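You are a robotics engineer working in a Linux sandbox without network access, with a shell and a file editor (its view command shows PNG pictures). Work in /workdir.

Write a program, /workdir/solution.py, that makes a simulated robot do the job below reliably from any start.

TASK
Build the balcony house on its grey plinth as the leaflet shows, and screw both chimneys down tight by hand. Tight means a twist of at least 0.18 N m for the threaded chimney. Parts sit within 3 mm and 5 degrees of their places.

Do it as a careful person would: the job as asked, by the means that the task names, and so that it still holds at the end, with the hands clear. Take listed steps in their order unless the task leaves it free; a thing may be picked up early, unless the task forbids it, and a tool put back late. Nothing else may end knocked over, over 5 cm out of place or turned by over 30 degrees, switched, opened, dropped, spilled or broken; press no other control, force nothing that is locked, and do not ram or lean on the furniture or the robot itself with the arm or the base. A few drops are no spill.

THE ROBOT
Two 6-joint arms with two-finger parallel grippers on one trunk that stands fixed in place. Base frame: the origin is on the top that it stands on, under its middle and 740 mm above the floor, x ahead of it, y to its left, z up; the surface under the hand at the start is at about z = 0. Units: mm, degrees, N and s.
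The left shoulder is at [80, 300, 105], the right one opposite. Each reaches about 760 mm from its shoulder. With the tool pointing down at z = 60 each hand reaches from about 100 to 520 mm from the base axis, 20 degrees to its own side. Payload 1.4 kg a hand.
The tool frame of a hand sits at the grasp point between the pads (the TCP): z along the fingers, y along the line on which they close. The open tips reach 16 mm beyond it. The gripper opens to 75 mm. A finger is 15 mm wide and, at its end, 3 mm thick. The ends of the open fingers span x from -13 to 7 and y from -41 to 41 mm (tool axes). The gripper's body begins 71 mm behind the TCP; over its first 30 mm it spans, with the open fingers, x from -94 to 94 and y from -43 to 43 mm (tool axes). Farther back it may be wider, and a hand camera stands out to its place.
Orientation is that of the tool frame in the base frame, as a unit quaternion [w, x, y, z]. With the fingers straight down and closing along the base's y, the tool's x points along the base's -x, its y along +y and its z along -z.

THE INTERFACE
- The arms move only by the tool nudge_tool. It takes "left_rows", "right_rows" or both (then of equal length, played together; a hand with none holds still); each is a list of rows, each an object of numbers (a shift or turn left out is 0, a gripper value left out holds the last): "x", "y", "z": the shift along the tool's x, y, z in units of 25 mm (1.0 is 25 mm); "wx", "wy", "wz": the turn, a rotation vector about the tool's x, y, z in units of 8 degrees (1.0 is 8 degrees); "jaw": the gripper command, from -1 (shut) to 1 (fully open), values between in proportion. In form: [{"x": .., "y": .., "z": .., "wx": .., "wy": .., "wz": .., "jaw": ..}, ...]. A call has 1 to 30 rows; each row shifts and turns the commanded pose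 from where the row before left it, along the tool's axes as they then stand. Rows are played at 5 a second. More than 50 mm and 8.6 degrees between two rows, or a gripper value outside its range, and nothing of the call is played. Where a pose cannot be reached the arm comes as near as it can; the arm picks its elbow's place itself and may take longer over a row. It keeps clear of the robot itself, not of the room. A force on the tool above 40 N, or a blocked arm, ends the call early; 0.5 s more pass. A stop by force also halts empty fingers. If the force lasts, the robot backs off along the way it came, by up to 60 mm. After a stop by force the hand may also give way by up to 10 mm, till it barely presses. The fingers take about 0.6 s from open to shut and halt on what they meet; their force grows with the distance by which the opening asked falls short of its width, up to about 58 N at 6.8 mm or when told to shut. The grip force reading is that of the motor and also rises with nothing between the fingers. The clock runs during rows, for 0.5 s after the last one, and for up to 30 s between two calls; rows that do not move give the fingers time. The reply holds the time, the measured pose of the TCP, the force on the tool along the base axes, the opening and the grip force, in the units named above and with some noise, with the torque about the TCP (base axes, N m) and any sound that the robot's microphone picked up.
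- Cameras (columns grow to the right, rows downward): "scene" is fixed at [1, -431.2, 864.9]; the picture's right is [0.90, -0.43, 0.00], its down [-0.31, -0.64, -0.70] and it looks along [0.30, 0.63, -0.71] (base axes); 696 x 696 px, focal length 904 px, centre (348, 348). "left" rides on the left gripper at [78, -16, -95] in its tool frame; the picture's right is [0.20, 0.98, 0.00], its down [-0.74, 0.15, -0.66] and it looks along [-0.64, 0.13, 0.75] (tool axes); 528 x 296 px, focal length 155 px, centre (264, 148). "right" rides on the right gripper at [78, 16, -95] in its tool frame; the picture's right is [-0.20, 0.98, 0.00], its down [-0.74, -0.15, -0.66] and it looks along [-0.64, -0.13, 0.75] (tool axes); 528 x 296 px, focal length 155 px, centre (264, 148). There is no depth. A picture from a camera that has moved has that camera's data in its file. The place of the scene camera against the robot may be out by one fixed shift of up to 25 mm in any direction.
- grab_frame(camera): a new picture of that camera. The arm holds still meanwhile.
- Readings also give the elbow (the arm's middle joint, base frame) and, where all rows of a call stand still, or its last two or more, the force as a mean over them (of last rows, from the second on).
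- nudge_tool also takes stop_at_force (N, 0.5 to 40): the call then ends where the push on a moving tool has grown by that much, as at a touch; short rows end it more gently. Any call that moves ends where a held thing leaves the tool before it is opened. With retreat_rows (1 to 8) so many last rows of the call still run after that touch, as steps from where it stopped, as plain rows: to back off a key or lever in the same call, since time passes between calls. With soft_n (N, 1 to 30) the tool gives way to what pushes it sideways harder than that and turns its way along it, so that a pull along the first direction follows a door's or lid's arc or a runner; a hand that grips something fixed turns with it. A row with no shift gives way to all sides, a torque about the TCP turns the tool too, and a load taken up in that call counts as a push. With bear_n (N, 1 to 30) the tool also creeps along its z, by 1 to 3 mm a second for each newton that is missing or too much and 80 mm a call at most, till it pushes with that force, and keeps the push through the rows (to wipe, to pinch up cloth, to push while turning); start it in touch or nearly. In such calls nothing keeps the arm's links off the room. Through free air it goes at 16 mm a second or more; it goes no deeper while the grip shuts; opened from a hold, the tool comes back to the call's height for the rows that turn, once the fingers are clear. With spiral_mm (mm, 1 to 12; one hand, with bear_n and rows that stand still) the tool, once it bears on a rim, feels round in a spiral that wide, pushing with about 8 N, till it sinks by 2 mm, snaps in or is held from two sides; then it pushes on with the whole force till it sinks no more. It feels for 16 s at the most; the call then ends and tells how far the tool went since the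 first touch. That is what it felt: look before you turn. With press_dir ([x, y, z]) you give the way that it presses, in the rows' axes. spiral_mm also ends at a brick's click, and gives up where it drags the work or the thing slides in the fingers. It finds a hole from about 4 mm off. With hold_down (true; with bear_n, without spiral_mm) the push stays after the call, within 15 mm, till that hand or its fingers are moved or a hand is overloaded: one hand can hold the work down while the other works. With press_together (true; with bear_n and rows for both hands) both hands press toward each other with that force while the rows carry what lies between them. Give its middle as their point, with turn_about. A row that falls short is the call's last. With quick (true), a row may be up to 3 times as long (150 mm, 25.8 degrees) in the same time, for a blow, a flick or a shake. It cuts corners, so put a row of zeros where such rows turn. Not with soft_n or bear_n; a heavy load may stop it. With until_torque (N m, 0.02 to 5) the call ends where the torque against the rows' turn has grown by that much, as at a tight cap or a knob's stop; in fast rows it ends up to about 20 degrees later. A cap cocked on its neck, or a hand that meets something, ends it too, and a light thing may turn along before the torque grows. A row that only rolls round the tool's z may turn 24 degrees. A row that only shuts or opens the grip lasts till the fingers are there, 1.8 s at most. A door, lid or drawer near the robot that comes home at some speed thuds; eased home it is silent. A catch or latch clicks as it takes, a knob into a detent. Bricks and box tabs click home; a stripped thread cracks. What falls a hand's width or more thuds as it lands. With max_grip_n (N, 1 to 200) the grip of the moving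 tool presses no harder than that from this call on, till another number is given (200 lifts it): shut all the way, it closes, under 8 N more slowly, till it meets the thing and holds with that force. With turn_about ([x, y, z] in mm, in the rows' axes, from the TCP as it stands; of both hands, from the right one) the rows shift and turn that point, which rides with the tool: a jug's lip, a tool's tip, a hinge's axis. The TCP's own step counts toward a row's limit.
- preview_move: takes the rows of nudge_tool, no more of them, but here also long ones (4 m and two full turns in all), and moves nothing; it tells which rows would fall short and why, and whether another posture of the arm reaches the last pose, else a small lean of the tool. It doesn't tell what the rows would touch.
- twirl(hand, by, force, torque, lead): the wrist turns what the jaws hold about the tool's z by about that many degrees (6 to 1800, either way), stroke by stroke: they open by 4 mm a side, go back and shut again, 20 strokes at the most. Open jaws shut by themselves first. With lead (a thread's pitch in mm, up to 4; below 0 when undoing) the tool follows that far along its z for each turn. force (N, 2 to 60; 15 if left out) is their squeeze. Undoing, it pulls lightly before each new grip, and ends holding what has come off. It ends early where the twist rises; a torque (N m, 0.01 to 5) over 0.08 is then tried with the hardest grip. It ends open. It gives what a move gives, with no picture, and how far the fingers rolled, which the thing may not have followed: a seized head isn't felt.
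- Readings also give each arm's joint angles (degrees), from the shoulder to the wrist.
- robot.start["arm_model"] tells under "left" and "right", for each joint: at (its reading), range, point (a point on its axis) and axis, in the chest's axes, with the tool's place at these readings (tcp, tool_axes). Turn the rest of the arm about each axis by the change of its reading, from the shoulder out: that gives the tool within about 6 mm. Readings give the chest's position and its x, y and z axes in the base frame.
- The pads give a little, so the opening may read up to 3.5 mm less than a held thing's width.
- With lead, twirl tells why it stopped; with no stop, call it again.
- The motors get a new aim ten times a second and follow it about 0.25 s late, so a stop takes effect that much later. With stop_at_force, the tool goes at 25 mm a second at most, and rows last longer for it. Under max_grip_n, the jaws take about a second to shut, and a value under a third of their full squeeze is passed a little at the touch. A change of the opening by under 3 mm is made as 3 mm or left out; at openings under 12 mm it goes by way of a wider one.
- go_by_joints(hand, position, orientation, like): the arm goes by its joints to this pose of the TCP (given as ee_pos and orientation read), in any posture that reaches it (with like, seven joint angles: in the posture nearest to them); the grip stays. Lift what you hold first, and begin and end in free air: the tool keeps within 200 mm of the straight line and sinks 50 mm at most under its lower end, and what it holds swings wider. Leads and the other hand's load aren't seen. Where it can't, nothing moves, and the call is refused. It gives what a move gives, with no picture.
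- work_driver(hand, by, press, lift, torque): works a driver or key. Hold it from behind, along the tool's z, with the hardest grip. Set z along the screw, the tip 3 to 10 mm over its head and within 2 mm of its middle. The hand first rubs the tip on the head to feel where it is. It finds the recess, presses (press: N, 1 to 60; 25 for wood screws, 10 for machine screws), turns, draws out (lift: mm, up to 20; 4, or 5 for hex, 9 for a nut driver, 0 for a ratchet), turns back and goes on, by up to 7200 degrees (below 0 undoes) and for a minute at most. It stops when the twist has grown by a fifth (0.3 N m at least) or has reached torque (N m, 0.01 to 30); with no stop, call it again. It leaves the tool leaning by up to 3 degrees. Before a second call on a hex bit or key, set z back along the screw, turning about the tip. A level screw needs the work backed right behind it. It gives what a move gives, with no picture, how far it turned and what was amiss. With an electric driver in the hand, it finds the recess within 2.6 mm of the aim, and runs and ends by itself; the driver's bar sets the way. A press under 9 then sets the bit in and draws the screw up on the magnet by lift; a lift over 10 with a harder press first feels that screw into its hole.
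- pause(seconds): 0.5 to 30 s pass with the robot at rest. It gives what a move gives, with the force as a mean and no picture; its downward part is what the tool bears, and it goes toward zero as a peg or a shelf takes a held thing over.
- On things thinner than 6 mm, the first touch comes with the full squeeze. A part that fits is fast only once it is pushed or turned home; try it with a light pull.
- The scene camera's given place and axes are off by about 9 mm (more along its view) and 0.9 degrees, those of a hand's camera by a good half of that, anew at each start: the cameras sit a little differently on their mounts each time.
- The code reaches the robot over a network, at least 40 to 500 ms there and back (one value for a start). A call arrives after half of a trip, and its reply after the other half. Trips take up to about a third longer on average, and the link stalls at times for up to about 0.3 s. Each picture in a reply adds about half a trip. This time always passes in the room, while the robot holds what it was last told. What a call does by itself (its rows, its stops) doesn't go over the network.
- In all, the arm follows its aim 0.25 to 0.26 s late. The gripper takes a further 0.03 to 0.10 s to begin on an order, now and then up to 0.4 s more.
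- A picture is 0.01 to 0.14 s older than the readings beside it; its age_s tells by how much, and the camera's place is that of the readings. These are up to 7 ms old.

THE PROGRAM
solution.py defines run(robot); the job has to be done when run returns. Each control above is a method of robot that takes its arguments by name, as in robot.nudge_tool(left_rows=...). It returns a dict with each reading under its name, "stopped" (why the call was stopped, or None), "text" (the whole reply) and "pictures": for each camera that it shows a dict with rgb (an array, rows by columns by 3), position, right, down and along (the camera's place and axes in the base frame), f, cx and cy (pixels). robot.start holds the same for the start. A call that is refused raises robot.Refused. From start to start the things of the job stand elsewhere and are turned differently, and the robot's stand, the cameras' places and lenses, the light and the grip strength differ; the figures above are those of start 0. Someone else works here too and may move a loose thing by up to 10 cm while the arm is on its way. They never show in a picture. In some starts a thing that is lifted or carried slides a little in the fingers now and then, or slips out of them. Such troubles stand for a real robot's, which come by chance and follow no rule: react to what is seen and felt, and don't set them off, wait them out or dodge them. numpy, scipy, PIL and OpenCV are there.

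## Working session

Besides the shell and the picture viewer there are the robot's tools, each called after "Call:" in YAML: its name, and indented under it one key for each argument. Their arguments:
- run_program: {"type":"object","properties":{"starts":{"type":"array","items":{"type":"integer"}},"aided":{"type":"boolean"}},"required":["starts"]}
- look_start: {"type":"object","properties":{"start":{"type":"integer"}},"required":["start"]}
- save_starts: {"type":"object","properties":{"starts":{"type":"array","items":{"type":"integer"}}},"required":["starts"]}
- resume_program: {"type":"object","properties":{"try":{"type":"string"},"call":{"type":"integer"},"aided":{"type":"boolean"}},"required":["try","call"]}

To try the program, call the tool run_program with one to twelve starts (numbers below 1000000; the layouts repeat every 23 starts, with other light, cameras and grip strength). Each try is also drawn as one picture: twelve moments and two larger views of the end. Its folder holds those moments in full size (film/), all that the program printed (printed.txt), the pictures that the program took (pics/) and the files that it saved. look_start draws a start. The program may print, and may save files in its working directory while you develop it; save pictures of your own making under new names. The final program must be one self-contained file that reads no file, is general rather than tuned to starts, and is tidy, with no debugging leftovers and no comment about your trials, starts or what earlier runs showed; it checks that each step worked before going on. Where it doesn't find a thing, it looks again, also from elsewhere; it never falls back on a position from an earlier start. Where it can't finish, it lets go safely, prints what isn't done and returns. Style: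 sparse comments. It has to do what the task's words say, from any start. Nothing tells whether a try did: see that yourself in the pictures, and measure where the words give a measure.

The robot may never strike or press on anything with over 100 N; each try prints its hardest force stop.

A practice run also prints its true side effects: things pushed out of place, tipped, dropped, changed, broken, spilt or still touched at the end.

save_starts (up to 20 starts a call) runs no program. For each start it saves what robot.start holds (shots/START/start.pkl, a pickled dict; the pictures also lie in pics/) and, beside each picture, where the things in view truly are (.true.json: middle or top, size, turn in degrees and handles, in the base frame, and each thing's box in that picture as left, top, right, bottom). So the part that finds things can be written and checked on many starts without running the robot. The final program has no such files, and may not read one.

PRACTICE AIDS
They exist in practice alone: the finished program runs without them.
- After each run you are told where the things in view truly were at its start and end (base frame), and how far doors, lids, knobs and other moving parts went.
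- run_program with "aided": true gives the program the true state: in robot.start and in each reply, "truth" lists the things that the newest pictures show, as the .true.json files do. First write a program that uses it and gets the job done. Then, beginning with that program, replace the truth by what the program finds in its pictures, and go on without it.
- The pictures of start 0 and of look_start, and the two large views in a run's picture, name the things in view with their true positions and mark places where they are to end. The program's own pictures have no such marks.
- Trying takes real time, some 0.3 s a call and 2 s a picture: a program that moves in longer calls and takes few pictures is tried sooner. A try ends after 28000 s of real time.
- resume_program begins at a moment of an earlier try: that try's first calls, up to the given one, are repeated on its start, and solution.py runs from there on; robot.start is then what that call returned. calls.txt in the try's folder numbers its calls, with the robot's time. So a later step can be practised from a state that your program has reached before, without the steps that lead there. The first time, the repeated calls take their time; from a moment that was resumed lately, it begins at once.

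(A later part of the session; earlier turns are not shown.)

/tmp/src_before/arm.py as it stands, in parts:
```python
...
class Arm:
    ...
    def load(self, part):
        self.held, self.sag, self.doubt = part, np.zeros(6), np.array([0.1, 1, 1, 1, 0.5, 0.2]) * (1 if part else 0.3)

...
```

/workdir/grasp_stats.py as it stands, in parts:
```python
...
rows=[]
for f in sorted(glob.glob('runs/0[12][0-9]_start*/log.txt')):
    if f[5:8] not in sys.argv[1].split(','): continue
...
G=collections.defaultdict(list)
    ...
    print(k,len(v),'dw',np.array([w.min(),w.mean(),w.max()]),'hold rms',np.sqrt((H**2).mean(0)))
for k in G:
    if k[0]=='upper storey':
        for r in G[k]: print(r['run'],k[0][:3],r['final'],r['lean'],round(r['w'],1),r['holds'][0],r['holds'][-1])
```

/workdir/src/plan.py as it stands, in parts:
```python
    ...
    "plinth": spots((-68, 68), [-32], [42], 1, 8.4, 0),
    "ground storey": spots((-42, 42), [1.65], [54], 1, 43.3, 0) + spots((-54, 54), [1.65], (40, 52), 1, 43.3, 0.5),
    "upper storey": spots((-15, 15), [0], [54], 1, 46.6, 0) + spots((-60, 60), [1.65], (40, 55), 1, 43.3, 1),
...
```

```bash
cd /workdir && cat > /tmp/gs.py <<'E'
import sys; sys.argv=['',"019,020,023,024,026,027,032"]
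s=open('/workdir/grasp_stats.py').read().replace("0[12][0-9]","0[123][0-9]").split("for k in G:\n    if k[0]=='upper")[0]
exec(s)
for k in G:
    if k[0]=='ground storey':
        for r in G[k]: print(r['run'],r['p'],r['final'],r['lean'],round(r['w'],1),r['holds'][0][[0,2,4]],r['holds'][-1][[0,2,4]])
E
python /tmp/gs.py | grep -v "^('[bcdfhrs]"; grep -h "grip_force" -r runs/031_start105/*.txt | head -3
```

```text
('ground storey', (42, 2, 54)) 26 dw [-0.8 -0.2  2.3] hold rms [0.8 0.4 0.9 0.4 0.5 0.3]
('ground storey', (54, 2, 40)) 35 dw [-0.8 -0.6  0.2] hold rms [1.3 0.2 1.  0.5 0.5 0.4]
('ground storey', (54, 2, 52)) 10 dw [-0.8 -0.6 -0.4] hold rms [1.3 0.2 1.  0.3 0.8 0.4]
('ground storey', (58, 2, 16)) 1 dw [-0.7 -0.7 -0.7] hold rms [2.  0.1 0.5 0.1 0.3 0. ]
('upper storey', (0, 0, 54)) 26 dw [-1.1 -0.6  0.8] hold rms [1.1 0.2 1.6 0.4 0.3 0.9]
('upper storey', (12, 0, 53)) 1 dw [-0.4 -0.4 -0.4] hold rms [1.5 0.1 1.2 0.2 0.3 0.6]
('upper storey', (12, 0, 54)) 2 dw [-0.5 -0.5 -0.5] hold rms [0.5 0.1 7.  0.4 0.2 0.1]
('upper storey', (12, 0, 55)) 2 dw [-0.4 -0.4 -0.4] hold rms [1.1 0.2 1.6 0.  0.3 0.7]
('upper storey', (13, 0, 52)) 2 dw [-0.7 -0.6 -0.4] hold rms [0.9 0.2 1.7 0.2 0.3 0.2]
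('upper storey', (13, 0, 54)) 3 dw [-0.5 -0.4 -0.4] hold rms [1.  0.1 1.3 0.1 0.2 0.1]
('upper storey', (13, 0, 56)) 1 dw [-0.4 -0.4 -0.4] hold rms [0.8 0.2 1.9 0.4 0.4 0.2]
('upper storey', (14, 0, 51)) 1 dw [-0.5 -0.5 -0.5] hold rms [0.4 0.1 1.9 0.1 0.  0. ]
('upper storey', (14, 0, 53)) 1 dw [-0.4 -0.4 -0.4] hold rms [0.9 0.1 0.6 0.  0.7 0.6]
('upper storey', (14, 0, 54)) 2 dw [-0.4 -0.4 -0.4] hold rms [1.6 0.1 0.8 0.4 0.4 0.1]
('upper storey', (14, 0, 55)) 3 dw [-0.7 -0.5 -0.4] hold rms [0.2 0.2 1.  0.2 0.2 0.3]
('upper storey', (14, 0, 57)) 1 dw [-0.4 -0.4 -0.4] hold rms [0.7 0.2 2.3 0.3 0.2 0.2]
('upper storey', (15, 0, 51)) 2 dw [-0.4 -0.4 -0.4] hold rms [0.2 0.2 0.9 0.1 0.2 0.2]
('upper storey', (15, 0, 53)) 2 dw [-0.5 -0.4 -0.4] hold rms [0.6 0.1 0.7 0.1 0.1 0.3]
('upper storey', (15, 0, 54)) 4 dw [-0.5 -0.4 -0.4] hold rms [0.6 0.2 1.5 0.1 0.2 0. ]
('upper storey', (15, 0, 55)) 2 dw [-0.5 -0.5 -0.5] hold rms [0.3 0.1 0.8 0.2 0.2 0.1]
('upper storey', (15, 0, 56)) 1 dw [-0.4 -0.4 -0.4] hold rms [0.9 0.2 0.1 0.2 0.1 0.3]
('upper storey', (16, 0, 50)) 1 dw [-0.5 -0.5 -0.5] hold rms [0.5 0.1 1.  0.2 0.2 0.6]
('upper storey', (16, 0, 51)) 1 dw [-0.4 -0.4 -0.4] hold rms [0.1 0.  0.1 0.2 0.  0.1]
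('upper storey', (16, 0, 52)) 3 dw [-0.5 -0.4 -0.4] hold rms [0.5 0.2 5.3 0.1 1.1 0.2]
('upper storey', (16, 0, 54)) 3 dw [-0.5 -0.4 -0.4] hold rms [1.2 0.1 0.9 0.2 0.2 0.2]
('upper storey', (17, 0, 51)) 3 dw [-0.5 -0.4 -0.4] hold rms [0.9 0.1 1.1 0.1 0.4 0.2]
('upper storey', (17, 0, 52)) 2 dw [-0.4 -0.4 -0.4] hold rms [0.7 0.2 1.1 0.1 0.1 0.2]
('upper storey', (17, 0, 53)) 1 dw [-0.5 -0.5 -0.5] hold rms [1.  0.  0.5 0.1 0.1 0.3]
('upper storey', (18, 0, 53)) 3 dw [-0.7 -0.6 -0.5] hold rms [0.9 0.1 1.2 0.2 0.2 0.2]
('upper storey', (18, 0, 54)) 1 dw [-0.5 -0.5 -0.5] hold rms [2.  0.  1.9 0.1 0.  0.4]
('upper storey', (18, 0, 55)) 1 dw [-0.7 -0.7 -0.7] hold rms [0.  0.3 1.6 0.2 0.  0.3]
('upper storey', (56, 11, 36)) 2 dw [-0.4 -0.4 -0.4] hold rms [0.7 0.1 1.3 0.2 0.2 0.4]
('upper storey', (60, 2, 40)) 37 dw [-0.9 -0.5  2.9] hold rms [1.5 0.3 1.  0.3 0.4 0.2]
('upper storey', (60, 2, 55)) 6 dw [-0.7 -0.1  2.6] hold rms [1.  0.5 4.6 0.4 1.1 0.2]
019_start26 [-42.    1.6  54. ] True 63.0 -0.5 [-0.7  1.3  1.5] [-1.   0.7 -0.3]
019_start29 [42.   1.6 54. ] False 0.0 -0.5 [-0.   0.4 -0.1] [-0.   0.3  0.1]
019_start32 [42.   1.6 54. ] False 0.0 -0.7 [-0.6 -0.8 -0.5] [-0.6 -0.6 -0.4]
019_start35 [42.   1.6 54. ] False 42.0 -0.7 [-0.8 -1.2 -0.3] [-0.9 -1.1 -0.3]
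019_start36 [42.   1.6 54. ] False 0.0 -0.5 [0.1 0.4 0.1] [-0.   0.4  0. ]
019_start37 [-42.    1.6  54. ] False 0.0 2.3 [-0.1 -0.4 -0.1] [-0.3 -0.4  0.2]
019_start38 [-42.    1.6  54. ] False 14.0 -0.7 [-0.   1.1  0.3] [-0.1  0.9  0.3]
019_start39 [-42.    1.6  54. ] False 0.0 2.1 [-2.2 -1.3 -0.1] [-2.2 -1.2 -0.1]
020_start41 [42.   1.6 54. ] False 14.0 -0.5 [0.1 0.4 0.2] [-0.3  0.3 -0.2]
020_start42 [-42.    1.6  54. ] False 7.0 -0.8 [-0.2  0.3 -0.1] [-0.2  0.2 -0.2]
020_start44 [42.   1.6 54. ] False 0.0 -0.6 [-0.9 -0.5 -0.1] [-0.9 -0.3  0. ]
020_start45 [42.   1.6 54. ] False 7.0 -0.5 [ 0.5 -0.1 -0.1] [ 0.5 -0.1 -0.1]
020_start46 [42.   1.6 54. ] False 0.0 -0.5 [-0.2  0.3 -0.2] [-0.3  0.5  0.1]
020_start48 [42.   1.6 54. ] False 0.0 2.1 [-1.   0.4 -0.1] [-1.1  0.4 -0.1]
020_start51 [42.   1.6 54. ] False 7.0 -0.5 [ 1.1 -1.9 -0.8] [ 1.1 -1.8 -0.8]
020_start59 [42.   1.6 54. ] False 0.0 -0.5 [ 0.4 -0.2  0.1] [ 0.3 -0.2 -0. ]
023_start61 [-42.    1.6  54. ] False 14.0 -0.5 [1.  0.2 0. ] [ 1.   0.  -0.1]
023_start72 [-42.    1.6  54. ] True 63.0 -0.5 [ 0.7  0.1 -0.6] [0.7 0.7 0.2]
023_start73 [-42.    1.6  54. ] False 7.0 -0.5 [-0.1 -0.9 -0.2] [-0.  -1.1 -0.1]
023_start74 [42.   1.6 54. ] False 7.0 -0.5 [-0.2 -1.2 -0.1] [-0.1 -1.1 -0. ]
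023_start75 [42.   1.6 54. ] False 0.0 -0.6 [-0.8 -0.9 -0. ] [-0.9 -0.9 -0.1]
023_start78 [42.   1.6 54. ] False 0.0 -0.4 [ 0.1 -1.6 -0.4] [ 0.2 -1.5 -0.3]
023_start79 [42.   1.6 54. ] False 0.0 -0.7 [-0.3 -1.1 -0.1] [-0.3 -1.1 -0.2]
023_start81 [42.   1.6 54. ] False 42.0 -0.6 [1.8 0.5 0. ] [ 1.9  0.4 -0. ]
024_start72 [-42.    1.6  54. ] True 63.0 -0.5 [-1.2 -0.   1.2] [-1.2 -0.   1.2]
032_start11 [-42.    1.6  54. ] False 0.0 -0.5 [ 0.7 -1.3 -0.4] [ 0.6 -1.4 -0.7]
019_start29 [-54.    1.6  40. ] True 42.0 -0.5 [ 0.8 -0.3 -0.2] [ 0.9 -0.2 -0.1]
019_start32 [54.   1.6 40. ] True 56.0 -0.7 [-0.8  0.9  0.5] [-0.9  0.9  0.2]
019_start33 [-54.    1.6  40. ] False 7.0 0.2 [ 0.2 -3.   0.2] [-0.  -2.7  0.3]
019_start33 [-54.    1.6  40. ] True 56.0 -0.7 [-2.  -0.1  1. ] [-2.2 -0.   0.1]
019_start35 [54.   1.6 40. ] True 56.0 -0.7 [1.2 1.2 0.1] [1.2 1.3 0.5]
019_start37 [-54.    1.6  40. ] True 56.0 -0.5 [-0.9 -0.2 -0.9] [-1.1  0.1  0.3]
019_start38 [54.   1.6 40. ] True 56.0 -0.7 [-0.2  1.1  0.3] [-0.4  1.3  0.5]
019_start39 [-54.    1.6  40. ] True 56.0 -0.4 [-0.2  0.  -0.7] [-0.6  0.7 -0. ]
019_start40 [54.   1.6 40. ] False 7.0 -0.7 [ 0.9 -0.9  0.1] [ 0.8 -0.6 -2.2]
019_start40 [-54.    1.6  40. ] True 56.0 -0.5 [-2.1 -0.4  0.3] [-2.  -0.7 -0.2]
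019_start47 [54.   1.6 40. ] False 0.0 -0.7 [-0.2 -0.5 -0.5] [-0.2 -0.6 -0.6]
019_start47 [54.   1.6 40. ] True 42.0 -0.7 [ 1.5 -1.  -0.6] [ 1.6 -1.2 -0.9]
020_start41 [-54.    1.6  40. ] True 56.0 -0.5 [-2.3 -0.8 -0.7] [-2.5 -0.5  0. ]
020_start42 [54.   1.6 40. ] True 56.0 -0.8 [-0.1 -0.5 -0.6] [-0.1 -0.5 -0.6]
020_start43 [54.   1.6 40. ] False 0.0 -0.7 [0.2 0.2 0.2] [0.2 0.1 0.2]
020_start44 [54.   1.6 40. ] True 56.0 -0.6 [-1.7 -0.7 -0.6] [-1.6 -0.6 -0.1]
020_start45 [54.   1.6 40. ] False 0.0 -0.5 [-0.7 -1.1 -0.1] [-0.7 -1.1 -0.2]
020_start46 [54.   1.6 40. ] True 56.0 -0.5 [-0.4  0.5  0.2] [-0.1  0.4  0.6]
020_start48 [-54.    1.6  40. ] True 42.0 -0.7 [ 0.8  0.  -0.3] [ 1.  -0.2 -0.4]
020_start50 [-54.    1.6  40. ] False 0.0 -0.6 [0.4 0.5 0.2] [0.4 0.4 0.2]
020_start51 [-54.    1.6  40. ] True 56.0 -0.5 [-0.8 -1.1  0.1] [-1.  -0.8  0.5]
020_start53 [-54.    1.6  40. ] True 56.0 -0.6 [-0.4  2.1 -0.2] [-0.7  2.9  0.4]
020_start57 [-54.    1.6  40. ] False 0.0 -0.7 [ 0.5 -1.2 -0.1] [ 0.6 -1.1  0.1]
020_start57 [54.   1.6 40. ] True 56.0 -0.7 [-1.8 -0.1  0.5] [-1.9 -0.1  0.2]
020_start59 [-54.    1.6  40. ] True 56.0 -0.6 [-0.5  2.1  0.2] [-0.3  2.3  5.1]
023_start62 [-54.    1.6  40. ] True 56.0 -0.7 [0.3 0.3 1.3] [0.2 1.  0.3]
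023_start74 [-54.    1.6  40. ] True 56.0 -0.5 [-1.3 -0.9 -0.7] [-1.4 -0.6  0.1]
023_start75 [-54.    1.6  40. ] True 56.0 -0.4 [-0.3 -1.2 -0.7] [-0.5 -1.   0.1]
023_start76 [-54.    1.6  40. ] True 56.0 -0.7 [-2.8 -0.3 -1.2] [-2.6 -0.1  0.2]
023_start78 [54.   1.6 40. ] True 56.0 -0.4 [-0.6  1.6 -0.6] [-0.5  1.7  0.2]
023_start79 [-54.    1.6  40. ] True 56.0 -0.4 [-2.5  0.2  0.6] [-2.6  0.3  0.2]
023_start80 [-54.    1.6  40. ] True 56.0 -0.7 [-1.5 -0.3  0.1] [-1.5 -0.6  0.2]
023_start81 [54.   1.6 40. ] True 56.0 -0.6 [ 0.6  0.8 -0.1] [0.5 1.  0.7]
032_start10 [54.   1.6 40. ] False 14.0 -0.6 [0.9 0.9 0.2] [ 0.7  0.6 -0.1]
032_start10 [-54.    1.6  40. ] True 56.0 -0.6 [-3.2 -0.6 -0. ] [-3.6 -0.3 -0.1]
019_start31 [-54.    1.6  52. ] True 56.0 -0.7 [-0.2 -0.3 -0.8] [-0.6  0.2 -0.3]
019_start36 [-54.    1.6  52. ] True 56.0 -0.6 [-1.6 -1.2 -1.5] [-2.1  0.1  0.1]
020_start42 [54.   1.6 52. ] True 60.0 -0.8 [ 1.  -1.   0.1] [ 0.9 -0.8 -0.2]
020_start43 [-54.    1.6  52. ] True 56.0 -0.7 [-1.6 -1.1 -0.3] [-1.9 -0.4  0.1]
020_start45 [-54.    1.6  52. ] True 56.0 -0.5 [-1.6 -1.4 -0.9] [-2.1 -0.8  0.4]
020_start50 [54.   1.6 52. ] True 56.0 -0.4 [-1.9 -1.6 -0.4] [-2.1 -1.1 -0.3]
023_start61 [54.   1.6 52. ] True 56.0 -0.5 [-1.  -0.2 -0.6] [-1.5  1.1  0.2]
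023_start73 [54.   1.6 52. ] True 56.0 -0.6 [-0.4  0.2 -0.2] [-0.6  0.4  0.1]
023_start77 [-54.    1.6  52. ] True 56.0 -0.7 [-0.6  0.9 -0.8] [-1.3  1.5 -0.4]
032_start11 [-54.    1.6  52. ] True 56.0 -0.5 [-1.8 -0.4 -1.1] [-2.1 -0.   0.1]
032_start11 [-58.    1.6  16. ] False 127.5 -0.7 [-2.   0.5 -0.3] [-1.7 -4.6 12.9]
```

```bash
cd /workdir && python - <<'E'
import glob,json,numpy as np
fs=sorted(glob.glob('runs/031_start116/pics/*_right.json')+glob.glob('runs/031_start116/pics/*_left.json'),key=lambda s:int(s.split('/')[-1].split('_')[0]))
print(' '.join(f.split('/')[-1][:-5].replace('_right','r').replace('_left','l')+str(np.round(json.load(open(f))['position']).astype(int).tolist()).replace(' ','') for f in fs if int(f.split('/')[-1].split('_')[0])>570))
E
```

```text
572r[314,-196,275] 573r[314,-196,275] 578r[317,-192,264] 585r[319,-194,267] 593r[319,-194,267] 600r[320,-193,265] 607r[320,-194,265] 608r[320,-194,265] 616r[319,-193,264] 623r[319,-195,264] 634r[320,-193,262] 642r[320,-196,262] 652r[320,-196,263] 661r[322,-194,284] 663r[188,28,70] 670r[187,25,117] 672r[286,-138,356] 674r[250,-426,179] 678r[99,79,131] 680r[98,79,75] 681r[98,79,75] 686r[99,76,70] 688r[315,-193,281] 693r[318,-194,265] 704r[319,-193,265] 712r[320,-193,265] 722r[319,-193,264] 733r[318,-193,263] 744r[318,-193,264] 755r[318,-193,265] 766r[318,-192,264] 777r[319,-193,261] 785r[319,-193,261] 796r[320,-193,282] 798r[285,-12,66] 804r[285,-12,111] 806r[247,-203,271] 809r[224,-260,279] 813r[286,-9,127] 814r[286,-9,127] 816r[286,-8,73] 821r[285,-11,65] 823r[314,-192,277] 829r[318,-193,264] 840r[319,-192,263] 846r[318,-193,263] 855r[319,-192,262] 856r[319,-192,262] 866r[319,-192,261] 882r[319,-193,265] 891r[318,-192,262] 902r[318,-192,263] 913r[319,-193,262] 926r[320,-194,263] 936r[320,-193,281] 938r[244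,13,68] 945r[244,10,115] 946r[244,10,115] 949r[194,-410,144] 952r[338,-86,265] 955r[327,-39,127] 957r[329,-38,73] 966r[328,-40,67] 968r[317,-194,280] 973r[321,-194,263] 979r[321,-193,265] 980r[321,-193,265] 988r[322,-193,264] 998r[322,-193,263] 1009r[322,-193,263] 1019r[322,-195,263] 1030r[322,-194,263] 1040r[322,-193,264] 1051r[322,-194,262] 1052r[322,-194,262] 1064r[317,-194,278] 1102r[332,-110,272] 1141r[332,-111,271] 1174r[326,-122,274] 1177r[169,-415,134] 1182r[165,-409,79] 1189r[166,-410,77] 1191r[263,-268,284] 1195r[265,-267,266] 1206r[266,-266,267] 1213r[267,-267,267] 1214r[267,-266,267] 1225r[266,-268,284] 1255r[296,-167,259] 1286r[298,-166,258] 1319r[266,-214,256] 1322r[206,-65,226]
```

```bash
cd /workdir && wc -l src/* && cat cfg.json && cat build.py
```

```text
Screwing (run 014): pitch 1 mm, ~1470 deg to seat, then torque_z reading rises 0.0064 Nm/deg (running 0.04+-0.025, sticking noise 0.07); house turns at 0.45; no crack at 0.46. 90 deg strokes at lean 42 feasible (+-60). Sim ~1.9 s real per sim s with whole house.
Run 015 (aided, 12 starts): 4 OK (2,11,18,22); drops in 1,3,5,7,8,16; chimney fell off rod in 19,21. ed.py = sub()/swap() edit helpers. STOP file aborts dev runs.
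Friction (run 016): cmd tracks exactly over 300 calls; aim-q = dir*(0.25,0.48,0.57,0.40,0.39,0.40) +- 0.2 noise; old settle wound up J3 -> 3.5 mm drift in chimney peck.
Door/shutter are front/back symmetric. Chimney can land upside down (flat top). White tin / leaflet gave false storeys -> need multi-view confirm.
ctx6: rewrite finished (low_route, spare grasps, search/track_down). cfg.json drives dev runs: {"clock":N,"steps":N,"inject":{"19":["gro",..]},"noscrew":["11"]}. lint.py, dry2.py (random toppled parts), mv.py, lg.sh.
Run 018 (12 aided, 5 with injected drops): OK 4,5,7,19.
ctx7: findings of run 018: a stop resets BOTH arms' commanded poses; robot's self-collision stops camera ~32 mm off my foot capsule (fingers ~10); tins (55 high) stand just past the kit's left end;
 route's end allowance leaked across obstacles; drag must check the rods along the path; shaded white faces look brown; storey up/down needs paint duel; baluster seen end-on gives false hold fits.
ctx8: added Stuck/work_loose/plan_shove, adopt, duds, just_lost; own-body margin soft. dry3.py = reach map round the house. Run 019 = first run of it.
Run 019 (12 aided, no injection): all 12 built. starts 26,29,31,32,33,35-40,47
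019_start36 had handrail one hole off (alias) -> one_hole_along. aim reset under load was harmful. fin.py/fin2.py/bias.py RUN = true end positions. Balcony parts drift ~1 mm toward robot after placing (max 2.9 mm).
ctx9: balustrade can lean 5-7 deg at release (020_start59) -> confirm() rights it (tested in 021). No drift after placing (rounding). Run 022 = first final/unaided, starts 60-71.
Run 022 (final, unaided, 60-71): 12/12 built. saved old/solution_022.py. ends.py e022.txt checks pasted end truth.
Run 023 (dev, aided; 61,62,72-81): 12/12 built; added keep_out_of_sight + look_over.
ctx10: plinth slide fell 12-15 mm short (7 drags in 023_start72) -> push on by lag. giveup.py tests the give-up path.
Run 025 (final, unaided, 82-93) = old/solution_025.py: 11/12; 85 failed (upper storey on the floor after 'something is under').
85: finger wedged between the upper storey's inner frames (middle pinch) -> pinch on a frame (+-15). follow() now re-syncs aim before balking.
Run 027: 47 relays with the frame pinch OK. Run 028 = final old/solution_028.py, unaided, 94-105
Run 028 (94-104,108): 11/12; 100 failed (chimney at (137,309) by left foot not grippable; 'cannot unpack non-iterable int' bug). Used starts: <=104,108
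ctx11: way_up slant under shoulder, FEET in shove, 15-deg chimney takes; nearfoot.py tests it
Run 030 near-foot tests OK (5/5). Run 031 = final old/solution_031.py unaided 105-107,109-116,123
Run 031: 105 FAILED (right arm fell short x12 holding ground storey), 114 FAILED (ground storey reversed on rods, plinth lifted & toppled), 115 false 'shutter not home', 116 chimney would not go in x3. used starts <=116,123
   158 src/arm.py
   351 src/find.py
   528 src/job.py
   158 src/kin.py
    82 src/parts.py
   575 src/plan.py
   305 src/see.py
   125 src/solid.py
   304 src/watch.py
  2586 total
{"clock":560}
import sys,re
def build(mods,extra='',dev=True):
    out=[]
    for m in mods:
        s=open(f'/workdir/src/{m}.py').read()
        s=re.sub(r'^from \w+ import \*\n+','',s,flags=re.M)
        if not dev: s=''.join(l for l in s.splitlines(True) if not l.rstrip().endswith('# DEV'))
        out.append(s.rstrip()+'\n')
    head="import os\nos.environ['OPENBLAS_NUM_THREADS']='1'\n" if dev else ''
    open('/workdir/solution.py','w').write(head+'\n\n'.join(out)+extra)
ALL='kin solid parts see find arm plan watch job'.split()
if __name__=='__main__':
    a=sys.argv[1:]
    if a and a[0]=='final': build(ALL,dev=False)
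    else: build(ALL[:ALL.index(a[0])+1],''.join('\n\n'+open(f).read() for f in a[1:]))
```

```bash
cd /workdir && sed -n 1,420p src/job.py
```

```text
from watch import *

# ---------------------------------------------------------------- handling parts

OVER_ENTRY = 24.0
GRIP_SPREAD = (1.2, 0.4, 1.2, 0.6, 1.5, 0.6)
SLIDE_SPREAD = (6, 0.3, 6, 0.5, 10, 0.5)


class Handler(Watch):
    def __init__(self, robot):
        super().__init__(robot)
        self.leg, self.shove_next = None, False

    def lose(self, part, why):
        self.forget(part)
        raise Setback(f"the {part.name} {why}")

    def refind(self, part, views):
        """Refines where a loose part lies."""
        before, tries = part.T, []
        for widely in (False, True)[:1 + (len(views) == 1)]:
            part.T = before
            if widely:
                part.loosen(9, 7)
                Matcher(views[0], part.shape.paint[0]).search([part], part, part.spread, self.parts)
            part.ground(2.5, 2.5)
            outlines = align(views, [part], [part] + [view.node for view in views], self.parts, FINE)
            merit = rate(part, [o for o in outlines if o.view is views[-1]], views[-1:], self.parts, 0.5)
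            tries.append(((0.3 if merit is None else merit) - 0.04 * widely, part.T))
        merit, part.T = max(tries, key=lambda t: t[0])
        log("refind", part.name, twist(inv(before) @ part.T), np.array([t[0] for t in tries]), getattr(part, "dbg", 0))  # DEV
        snap("refind" + part.name, views, outlines) if len(views) > 1 or merit < 0.4 else 0  # DEV
        if merit < 0.3 or one_hole_along(part, views, self.parts):
            part.T = before
            self.lose(part, "is not where it was")

    def grip(self, arm, part, take, opening, width):
        """Comes down on a part, looking at it on the way, and shuts the jaws."""
        self.travel(self.use(arm), arm.joints(backed(part.world @ take, TABLE_RISE)), opening)
        planned, views = part.world @ take, [self.look(arm)]
        self.refind(part, views)
        over = min(apply(part.world, part.shape.corners)[:, 2].max() - apply(planned, PAD * UP)[2] + 17, 50)
        if apart(planned, part.world @ take)[0] < 7:
            arm.settle(backed(part.world @ take, over), 2.0)
            views.append(self.look(arm))
            self.refind(part, views)
        tool, within = part.world @ take, min((opening - width) / 6, 1.5)
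        if self.take_stock([views[-1], self.scene()]) or len(views) == 1 or apart(planned, tool)[0] > 7:
            raise Setback("a part has been moved")
        if norm((arm.tool - backed(tool, over))[:2, 3]) > 1.3 * within:
            arm.settle(backed(tool, over), within)
        try:
            arm.settle(tool, 1.0, 12)
        except Setback:
            self.lose(part, "could not be reached")
        log("at grasp", twist(inv(tool) @ arm.tool), (arm.tool - tool)[:3, 3])  # DEV
        arm.jaws(0)
        log("shut", arm.width, width, (arm.tool - tool)[:3, 3])  # DEV
        if not -4.5 < arm.width - width < 3.5:
            arm.jaws(opening)
            self.lose(part, "is not in the fingers as it should be")

    def pick(self, leg):
        arm, part, self.leg = leg.arm, leg.part, leg
        self.grip(arm, part, leg.take, leg.opening, leg.width)
        off = apply(inv(arm.tool) @ part.world @ leg.take, PAD * UP) * (1, 0, 1)
        part.T, part.parent = shift(-PAD * UP) @ inv(leg.grasp), Node(shift(off), arm.node, GRIP_SPREAD)
        arm.load(part)
        arm.line(shift((CARRY_HEIGHT + 2) * way_up(arm.tool)) @ arm.tool, 10)
        self.measure_hold(arm)

    def slipped(self, arm):
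        return arm.held and arm.width < self.leg.width - 5

    def check_grip(self, arm):
        if self.slipped(arm):
            raise Setback(f"the {arm.held.name} slipped out of the fingers")

    def measure_hold(self, arm, at_house=False):
        """Refines where the held part sits in the fingers, and where the house stands; tells whether it is seen there."""
        self.check_grip(arm)
        part, hold, views = arm.held, arm.held.parent, [self.look(arm)]
        if at_house:
            views.append(self.scene())
            self.refind_house(views)
        before, tries = hold.T, []
        for widen in (0, 0.5, 1, 2):
            hold.T = before
            if widen:
                Matcher(views[0], part.shape.paint[0]).search([part], hold, widen * np.array(SLIDE_SPREAD), self.parts)
            hold.put(hold.T, GRIP_SPREAD)
            outlines = align(views[:1], [part], [hold], self.parts, FINE)
            share, amount = agreement(outlines)
            by_chance = 2.5 / max(amount, 5)
            merit = (share - 0.06 * widen - by_chance) * (share > 0.5) if widen else share
            tries.append((merit * amount ** 0.3, hold.T, hold.prior, share + by_chance))
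            log("hold try", widen, share, amount, twist(inv(before) @ hold.T), level=2)  # DEV
            if share > 0.72 - 0.1 * widen - 0.6 * by_chance:
                break
        hold.T, hold.prior, share = max(tries, key=lambda t: t[0])[1:]
        if at_house:
            self.plinth.ground(1.0, 0.6)
            outlines = align(views, [part, *self.house()], [hold, self.plinth, views[1].node], self.parts, FINE[1:])
        log("hold", part.name, twist(shift(-PAD * UP) @ hold.T), np.array([t[0] for t in tries]), [np.round(agreement(outlines, part, v), 2) for v in views])  # DEV
        snap("hold" + part.name, views, outlines)  # DEV
        return share > 0.35

    def let_go(self, arm, rise):
        part = arm.held
        part.T, part.parent, part.base = part.world, None, 0.0
        arm.jaws(opening_for(self.leg.width))
        arm.load(None)
        arm.line(backed(arm.tool, rise), 16)

    def tool_for(self, arm, pose):
        return pose @ inv(arm.held.world) @ arm.tool

    def haul(self, arm, tool):
        arm.follow(self.low_route(arm, tool))
        self.check_grip(arm)

    def check_room(self, arm, tool, planned, rise):
        """Makes sure that a tool pose still works when it is no longer the planned one."""
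        distance, angle = apart(tool, planned)
        if distance > 40 or angle > 25 or max(distance, angle) > 6 and self.strain(
                arm, backed(tool, 2), opening_for(arm.width), self.obstacles(arm), rise) == np.inf:
            raise Setback(f"the {arm.held.name} has slid in the fingers, or its place has moved")

    def lower(self, arm, tool, height, step):
        """Goes down to a height over a tool pose; tells how far short of it the hand stays."""
        arm.line(raised(tool, height), step, touching=True)
        log("lower", height, (arm.tool - raised(tool, height))[:3, 3], rotvec((arm.tool @ inv(tool))[:3, :3]), arm.force)  # DEV
        self.check_grip(arm)
        return arm.tool[2, 3] - tool[2, 3] - height

    def set_down(self, arm, place, rest):
        part, planned = arm.held, self.tool_for(arm, place)
        self.haul(arm, backed(planned, CARRY_HEIGHT))
        self.measure_hold(arm)
        tool = self.tool_for(arm, place)
        self.check_room(arm, tool, planned, TABLE_RISE)
        arm.settle(raised(tool, 8), 2.0)
        if self.lower(arm, tool, -2.5 * (bottom(part.name, place) < 1), 5) > 7:
            self.reserved = hulls(part.name, place) + self.reserved
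            raise Setback(f"something is under the {part.name}")
        arm.ease()
        self.let_go(arm, TABLE_RISE)
        part.T = rest
        self.refind(part, [self.look(arm)])

    def put_aside(self, arm):
        """Sets the held part down wherever that can be done as it sits in the fingers."""
        part = arm.held
        if not self.measure_hold(arm) and norm((part.middle - self.plinth.middle)[:2]) < 70:
            self.let_go(arm, 40)
            self.lose(part, "sits in the fingers in no known way")
        for height, spare in itertools.product((0, 4, 10, 20), (False, True)):
            places, rested, cost = self.free_places(part, 400, spare)
            places = raised(places, height)
            cost += self.strain(arm, self.tool_for(arm, places), opening_for(arm.width), self.obstacles(arm), TABLE_RISE)
            if (cost < np.inf).any():
                return self.set_down(arm, places[cost.argmin()], rested[cost.argmin()])
        raise Setback(f"found no place to put the {part.name} down")

    def put_straight_down(self):
        """Sets a part for which no place was found on whatever is under it."""
        for arm in (arm for arm in self.arms if arm.held):
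            points = apply(arm.held.world, skin(arm.held.name))
            drops = np.linspace(0, points[:, 2].min(), 60)
            touches = gaps(points - drops[:, None, None] * UP, 0, self.things([arm.held])) < 1
            arm.line(raised(arm.tool, -drops[touches].min(initial=drops[-1])), 5, touching=True)
            self.let_go(arm, TABLE_RISE)

    def work_loose(self, part):
        """Has a part that can't be gripped looked for anew, or, every other time, pushed into the open."""
        self.shove_next = not self.shove_next
        if not self.shove_next:
            arm, tool, slide = self.plan_shove(part)
            log("SHOVE", part.name, part.middle, slide, arm.hand, tool[:3, 3], tool[:3, 2])  # DEV
            self.travel(self.use(arm), arm.joints(backed(tool, TABLE_RISE)), 0)
            arm.settle(raised(tool, 20), 1.5)
            arm.settle(tool, 1.0, 10)
            arm.line(shift(slide) @ tool, 4, touching=True)
            arm.line(backed(shift(slide - 4 * unit(slide)) @ tool, TABLE_RISE))
            part.T = shift(slide) @ part.T
        self.lose(part, "lay where it could not be gripped")


# ---------------------------------------------------------------- the job

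FEEL_OFFSETS = [(0, 0), (0, 0), (1.3, 0), (-1.3, 0), (0, 1.3), (0, -1.3), (1.8, 1.8), (-1.8, -1.8), (1.8, -1.8), (-1.8, 1.8)]
SEAT_PLAY = 2.2
# The balusters can lean so far in their holes, and take the handrail along.
RAIL_LEAN, RAIL_PLAY = 6.0, 1.9
THREAD_START = 4.5
STROKE = 90.0
SNUG, TIGHT = 0.12, 0.31
MOST_SETBACKS = 12


class Job(Handler):
    def __init__(self, robot):
        super().__init__(robot)
        self.drag, self.fitted, self.tight, self.amiss = None, {}, set(), set()
        self.turned = collections.Counter()

    def fit(self, leg, step):
        """Brings the held part over its guide, feels it in and lowers it to its seat."""
        arm, part = leg.arm, leg.part
        planned = self.seat(step) @ leg.twin @ leg.grasp

        def seated():
            tool = self.tool_for(arm, self.seat(step) @ leg.twin)
            release = max(step.release + planned[2, 3] - tool[2, 3], step.release) if step.release else 0
            self.check_room(arm, raised(tool, release), raised(planned, step.release), step.entry - release + 10)
            return tool, release or -2.5

        self.haul(arm, raised(seated()[0], step.entry + OVER_ENTRY))
        self.measure_hold(arm, True)
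        inside = max(step.entry - 10, -2.5)
        for offset in FEEL_OFFSETS:
            arm.settle(raised(seated()[0], step.entry + 7), 1.5, 8)
            self.measure_hold(arm, True)
            tool, end = seated()
            tool = shift(self.plinth.world[:3, :2] @ offset) @ tool
            arm.settle(raised(tool, step.entry + 4), 0.5, 8)
            self.dev_relative(part, step)  # DEV
            if self.lower(arm, tool, inside, 4) < (8.3 if step.name == "chimney" else 5):
                break
            arm.line(raised(tool, step.entry + 10), 8)
        else:
            raise Setback(f"the {part.name} would not go in")
        for height in np.linspace(inside, end, math.ceil(abs(inside - end) / 45) + 1)[1:]:
            if self.lower(arm, tool, height, 9) > 14:
                break
        arm.ease()
        self.dev_relative(part, step)  # DEV

    def seat(self, step):
        return self.named(step.host)[0].world @ shift(step.seat)

    def gauge(self, arm, step, heights):
        """Tells how high over its seat a fitted part stands; None if it is not on its guide."""
        part, level = self.fitted[step].part, (inv(self.plinth.world) @ self.seat(step))[2, 3]
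        seated = raised(part.T, level - part.T[2, 3])
        for again in range(3):
            part.T, tries = seated, []
            views = self.views_of(part.middle, 2, 260) if again else [self.look(arm)]
            views.append(self.scene())
            self.refind_house(views, part)
            for height, lean in [(0, k * RAIL_LEAN) for k in BOTH if step.name == "handrail"] + [(h, 0) for h in heights]:
                guess = turned_about(seated[:3, 3] - 34 * UP, np.array([lean, 0, 0])) @ raised(seated, height)
                part.put(guess, (0.5, 0.5, 3, 0.6, 0.6, 6 if step.name == "chimney" else 0.5))
                outlines = align(views, [part], [part], self.parts, FINE[1:])
                merit = rate(part, outlines, views, self.parts) or 0
                tries.append((merit * agreement(outlines)[1] ** 0.3, merit, part.T))
                if height > 4 + step.release and max(t[1] for t in tries) > 0.62:
                    break
            _, merit, part.T = max(tries, key=lambda t: t[0])
            high = part.T[2, 3] - level
            log("gauge", part.name, twist(inv(seated) @ part.T), merit, [(round(t[1], 2), round(t[2][2, 3] - level, 1)) for t in tries[:4]], getattr(part, "dbg", 0))  # DEV
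            snap("gauge" + part.name, views, [Outline(v, part, self.parts) for v in views])  # DEV
            self.dev_relative(part, step)  # DEV
            if one_hole_along(part, views, self.parts):
                continue
            if merit > 0.35 if again else merit > 0.45 and high < rest_height(step) + SEAT_PLAY:
                return high
        return None

    def confirm(self, step):
        """Sees that a part has gone home; helps it down if it hasn't, and rights a handrail that leans."""
        leg = self.fitted[step]
        arm, part = leg.arm, leg.part
        for last in (False, False, False, True):
            high = self.gauge(arm, step, np.arange(0, step.entry + 2, 3.5))
            if high is None:
                del self.fitted[step]
                self.lose(part, "is not in its place")
            high -= rest_height(step)
            aside = abs((inv(self.seat(step)) @ part.world)[1, 3]) * (step.name == "handrail")
            if high < SEAT_PLAY and aside < RAIL_PLAY:
                part.T = raised(part.T, -high)
                return self.amiss.discard(step)
            if aside >= RAIL_PLAY:
                part.T = raised(inv(self.plinth.world) @ self.seat(step) @ leg.twin, max(high, 0))
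            on_top = part.shape.high[0, 2] - apply(leg.grasp, PAD * UP)[2] + 8
            tool = raised(part.world @ leg.grasp, on_top if step.release else 0)
            opening = 0 if step.release else opening_for(leg.width + 1.5 * aside)
            if last or self.strain(arm, tool, opening, self.things([part]), 45) == np.inf:
                return self.amiss.add(step)
            self.travel(self.use(arm), arm.joints(raised(tool, 45)), opening)
            arm.settle(tool, 0.8, 8)
            arm.jaws(0)
            if high >= SEAT_PLAY:
                self.lower(arm, tool, -high - 6, 4)
                arm.ease()
            arm.jaws(opening)
            arm.line(raised(arm.tool, 50))

    def screw(self, step):
        """Gives a chimney some strokes, and small steps once it grows snug, till it is tight."""
        arm, part = self.use(self.builder()), self.fitted[step].part
        width = PINCHES["chimney"][0][2]
        opening, outward = opening_for(width), heading(part.middle - arm.foot)

        def tools(yaw, height=0.0):
            return shift(part.middle + (7 + height) * UP) @ rz(yaw) @ ry(180 - lean) @ shift(-PAD * UP)

        def swing(a, b, height, **options):
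            arc = np.linspace(a, b, math.ceil(abs(b - a) / 7.6 + 0.01) + 1)[1:]
            return arm.play(arm.joints(tools(arc, height)), touching=height < 0, **options)

        ways = []
        for lean, start in itertools.product(TURNING_LEAN + np.array([0, -7, 7, 14]), outward + np.arange(15, 76, 15)):
            arc = tools(start - np.linspace(0, STROKE, 7))
            ways.append((self.strain(arm, arc, opening, self.things([part]), 35).max(), lean, start))
        cost, lean, start = min(ways, key=lambda way: way[0])
        if cost == np.inf:
            raise Setback("there is no room to turn the chimney")
        yaw = start - (start - heading(part.world[:, 0])) % 45
        self.travel(arm, arm.joints(tools(yaw, 35)), opening)
        arm.settle(tools(yaw, 20), 2.0)
        twists = []
        for stroke in range(6):
            if stroke:
                swing(yaw, start, 0)
                yaw = start
            if norm((arm.tool - tools(yaw))[:3, 3] * (1, 1, 0.4)) > 1.6:
                arm.settle(tools(yaw), 1.2, 12)
            arm.jaws(0)
            if abs(arm.width - width) > 5.5:
                raise Setback("the chimney is not between the fingers")
            first = heading(arm.tool[:, 2])
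            if not twists or twists[-1] < SNUG:
                swing(yaw, start - STROKE, -2, until_torque=SNUG)
                twists.append(arm.torque[2])
                yaw += wrap(heading(arm.tool[:, 2]) - yaw)
            while yaw > start - STROKE + 3 and not is_tight(twists):
                swing(yaw, yaw - 7.5, -2)
                twists.append(arm.torque[2])
                yaw -= 7.5
            if twists[-1] > SNUG:
                arm.ease()
            angle = wrap(first - heading(arm.tool[:, 2]))
            part.T = raised(part.T @ rz(-angle), -angle / 360)
            self.turned[step] += angle
            log("stroke", self.turned[step], arm.width, np.array(twists[-8:]), (arm.tool - tools(yaw))[:3, 3])  # DEV
            arm.jaws(opening)
            if is_tight(twists):
                break
        arm.line(raised(arm.tool, 35))
        high = self.gauge(arm, step, (0, 2.2, THREAD_START))
        if high is None:
            del self.fitted[step], self.turned[step]
            self.lose(part, "has come off its rod")
        if is_tight(twists):
            if high > 3 and self.turned[step] < 900:
                raise Setback("the chimney binds before it is down")
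            self.tight.add(step)
        elif self.turned[step] > 3000:
            raise Setback("the chimney does not come tight")

    def slide_plinth(self):
        drag, plinth = self.drag, self.plinth
        arm, opening = drag.arm, opening_for(drag.width)
        self.grip(arm, plinth, drag.grasp, opening, drag.width)
        grasp = inv(plinth.world) @ arm.tool
        tools = drag.path @ grasp
        arm.play(arm.joints(np.concatenate([straight(a, b, 4)[1:] for a, b in zip(tools, tools[1:])])), touching=True)
        lag = (tools[-1] - arm.tool)[:3, 3].clip(-15, 15) * (1, 1, 0)
        log("lag", lag)  # DEV
        if norm(lag) > 5:
            arm.line(shift(lag) @ tools[-1], 4, touching=True)
        arm.ease()
        plinth.T, self.drag, self.reserved = arm.tool @ inv(grasp), None, self.reserved[-2:]
        log("dragged", twist(inv(drag.path[-1]) @ plinth.T), arm.width)  # DEV
        arm.jaws(opening)
        arm.line(raised(arm.tool, TABLE_RISE))
        self.refind_house([self.look(arm), self.scene()])

    def prepare_site(self):
        if self.drag is None:
            self.drag = self.plan_drag(self.plinth)
            self.reserved = [hulls("plinth", T)[0] for T in self.drag.path] + [
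                capsule(np.eye(4), self.drag.path[-1][:3, 3], self.drag.arm.foot, 45)]
            log("drag planned", apart(self.drag.path[0], self.drag.path[-1]))  # DEV
        in_way = [p for p in self.loose() if not p.racked and sweep_gaps(self.drag.path[None, 1:], p)[0] < 6]
        if in_way:
            self.carry(self.next_leg(in_way[0]))
        else:
            self.slide_plinth()

    def carry(self, leg, step=None):
        log("LEG", leg.part.name, leg.arm.hand, "final" if leg.final else leg.place[:2, 3], "pinch", apply(leg.grasp, PAD * UP), "lean", np.degrees(np.arccos(-leg.grasp[2, 2])), self.dbg)  # DEV
        self.pick(leg)
        if not leg.final:
            place = leg.place @ leg.twin
            self.check_room(leg.arm, self.tool_for(leg.arm, place), place @ leg.grasp, TABLE_RISE)
            return self.set_down(leg.arm, place, leg.rest @ leg.twin)
        try:
            self.fit(leg, step)
        except Setback:
            if not self.slipped(leg.arm) or norm((leg.part.world - self.seat(step))[:2, 3]) > 25:
                raise
        self.let_go(leg.arm, min(step.entry + OVER_ENTRY, 60))
        self.adopt(leg, step)

    def adopt(self, leg, step):
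        part, seat, self.fitted[step] = leg.part, self.seat(step), leg
        twin = rz(heading((inv(seat) @ part.T)[:, 0])) if step.name == "chimney" else leg.twin
        part.T, part.parent = inv(self.plinth.world) @ seat @ twin, self.plinth
        self.confirm(step)

    def undone(self):
        return [step for step in STEPS if step not in (self.tight if step.name == "chimney" else self.fitted)]

    def advance(self, step):
        if not self.surveyed:
            return self.survey()
```

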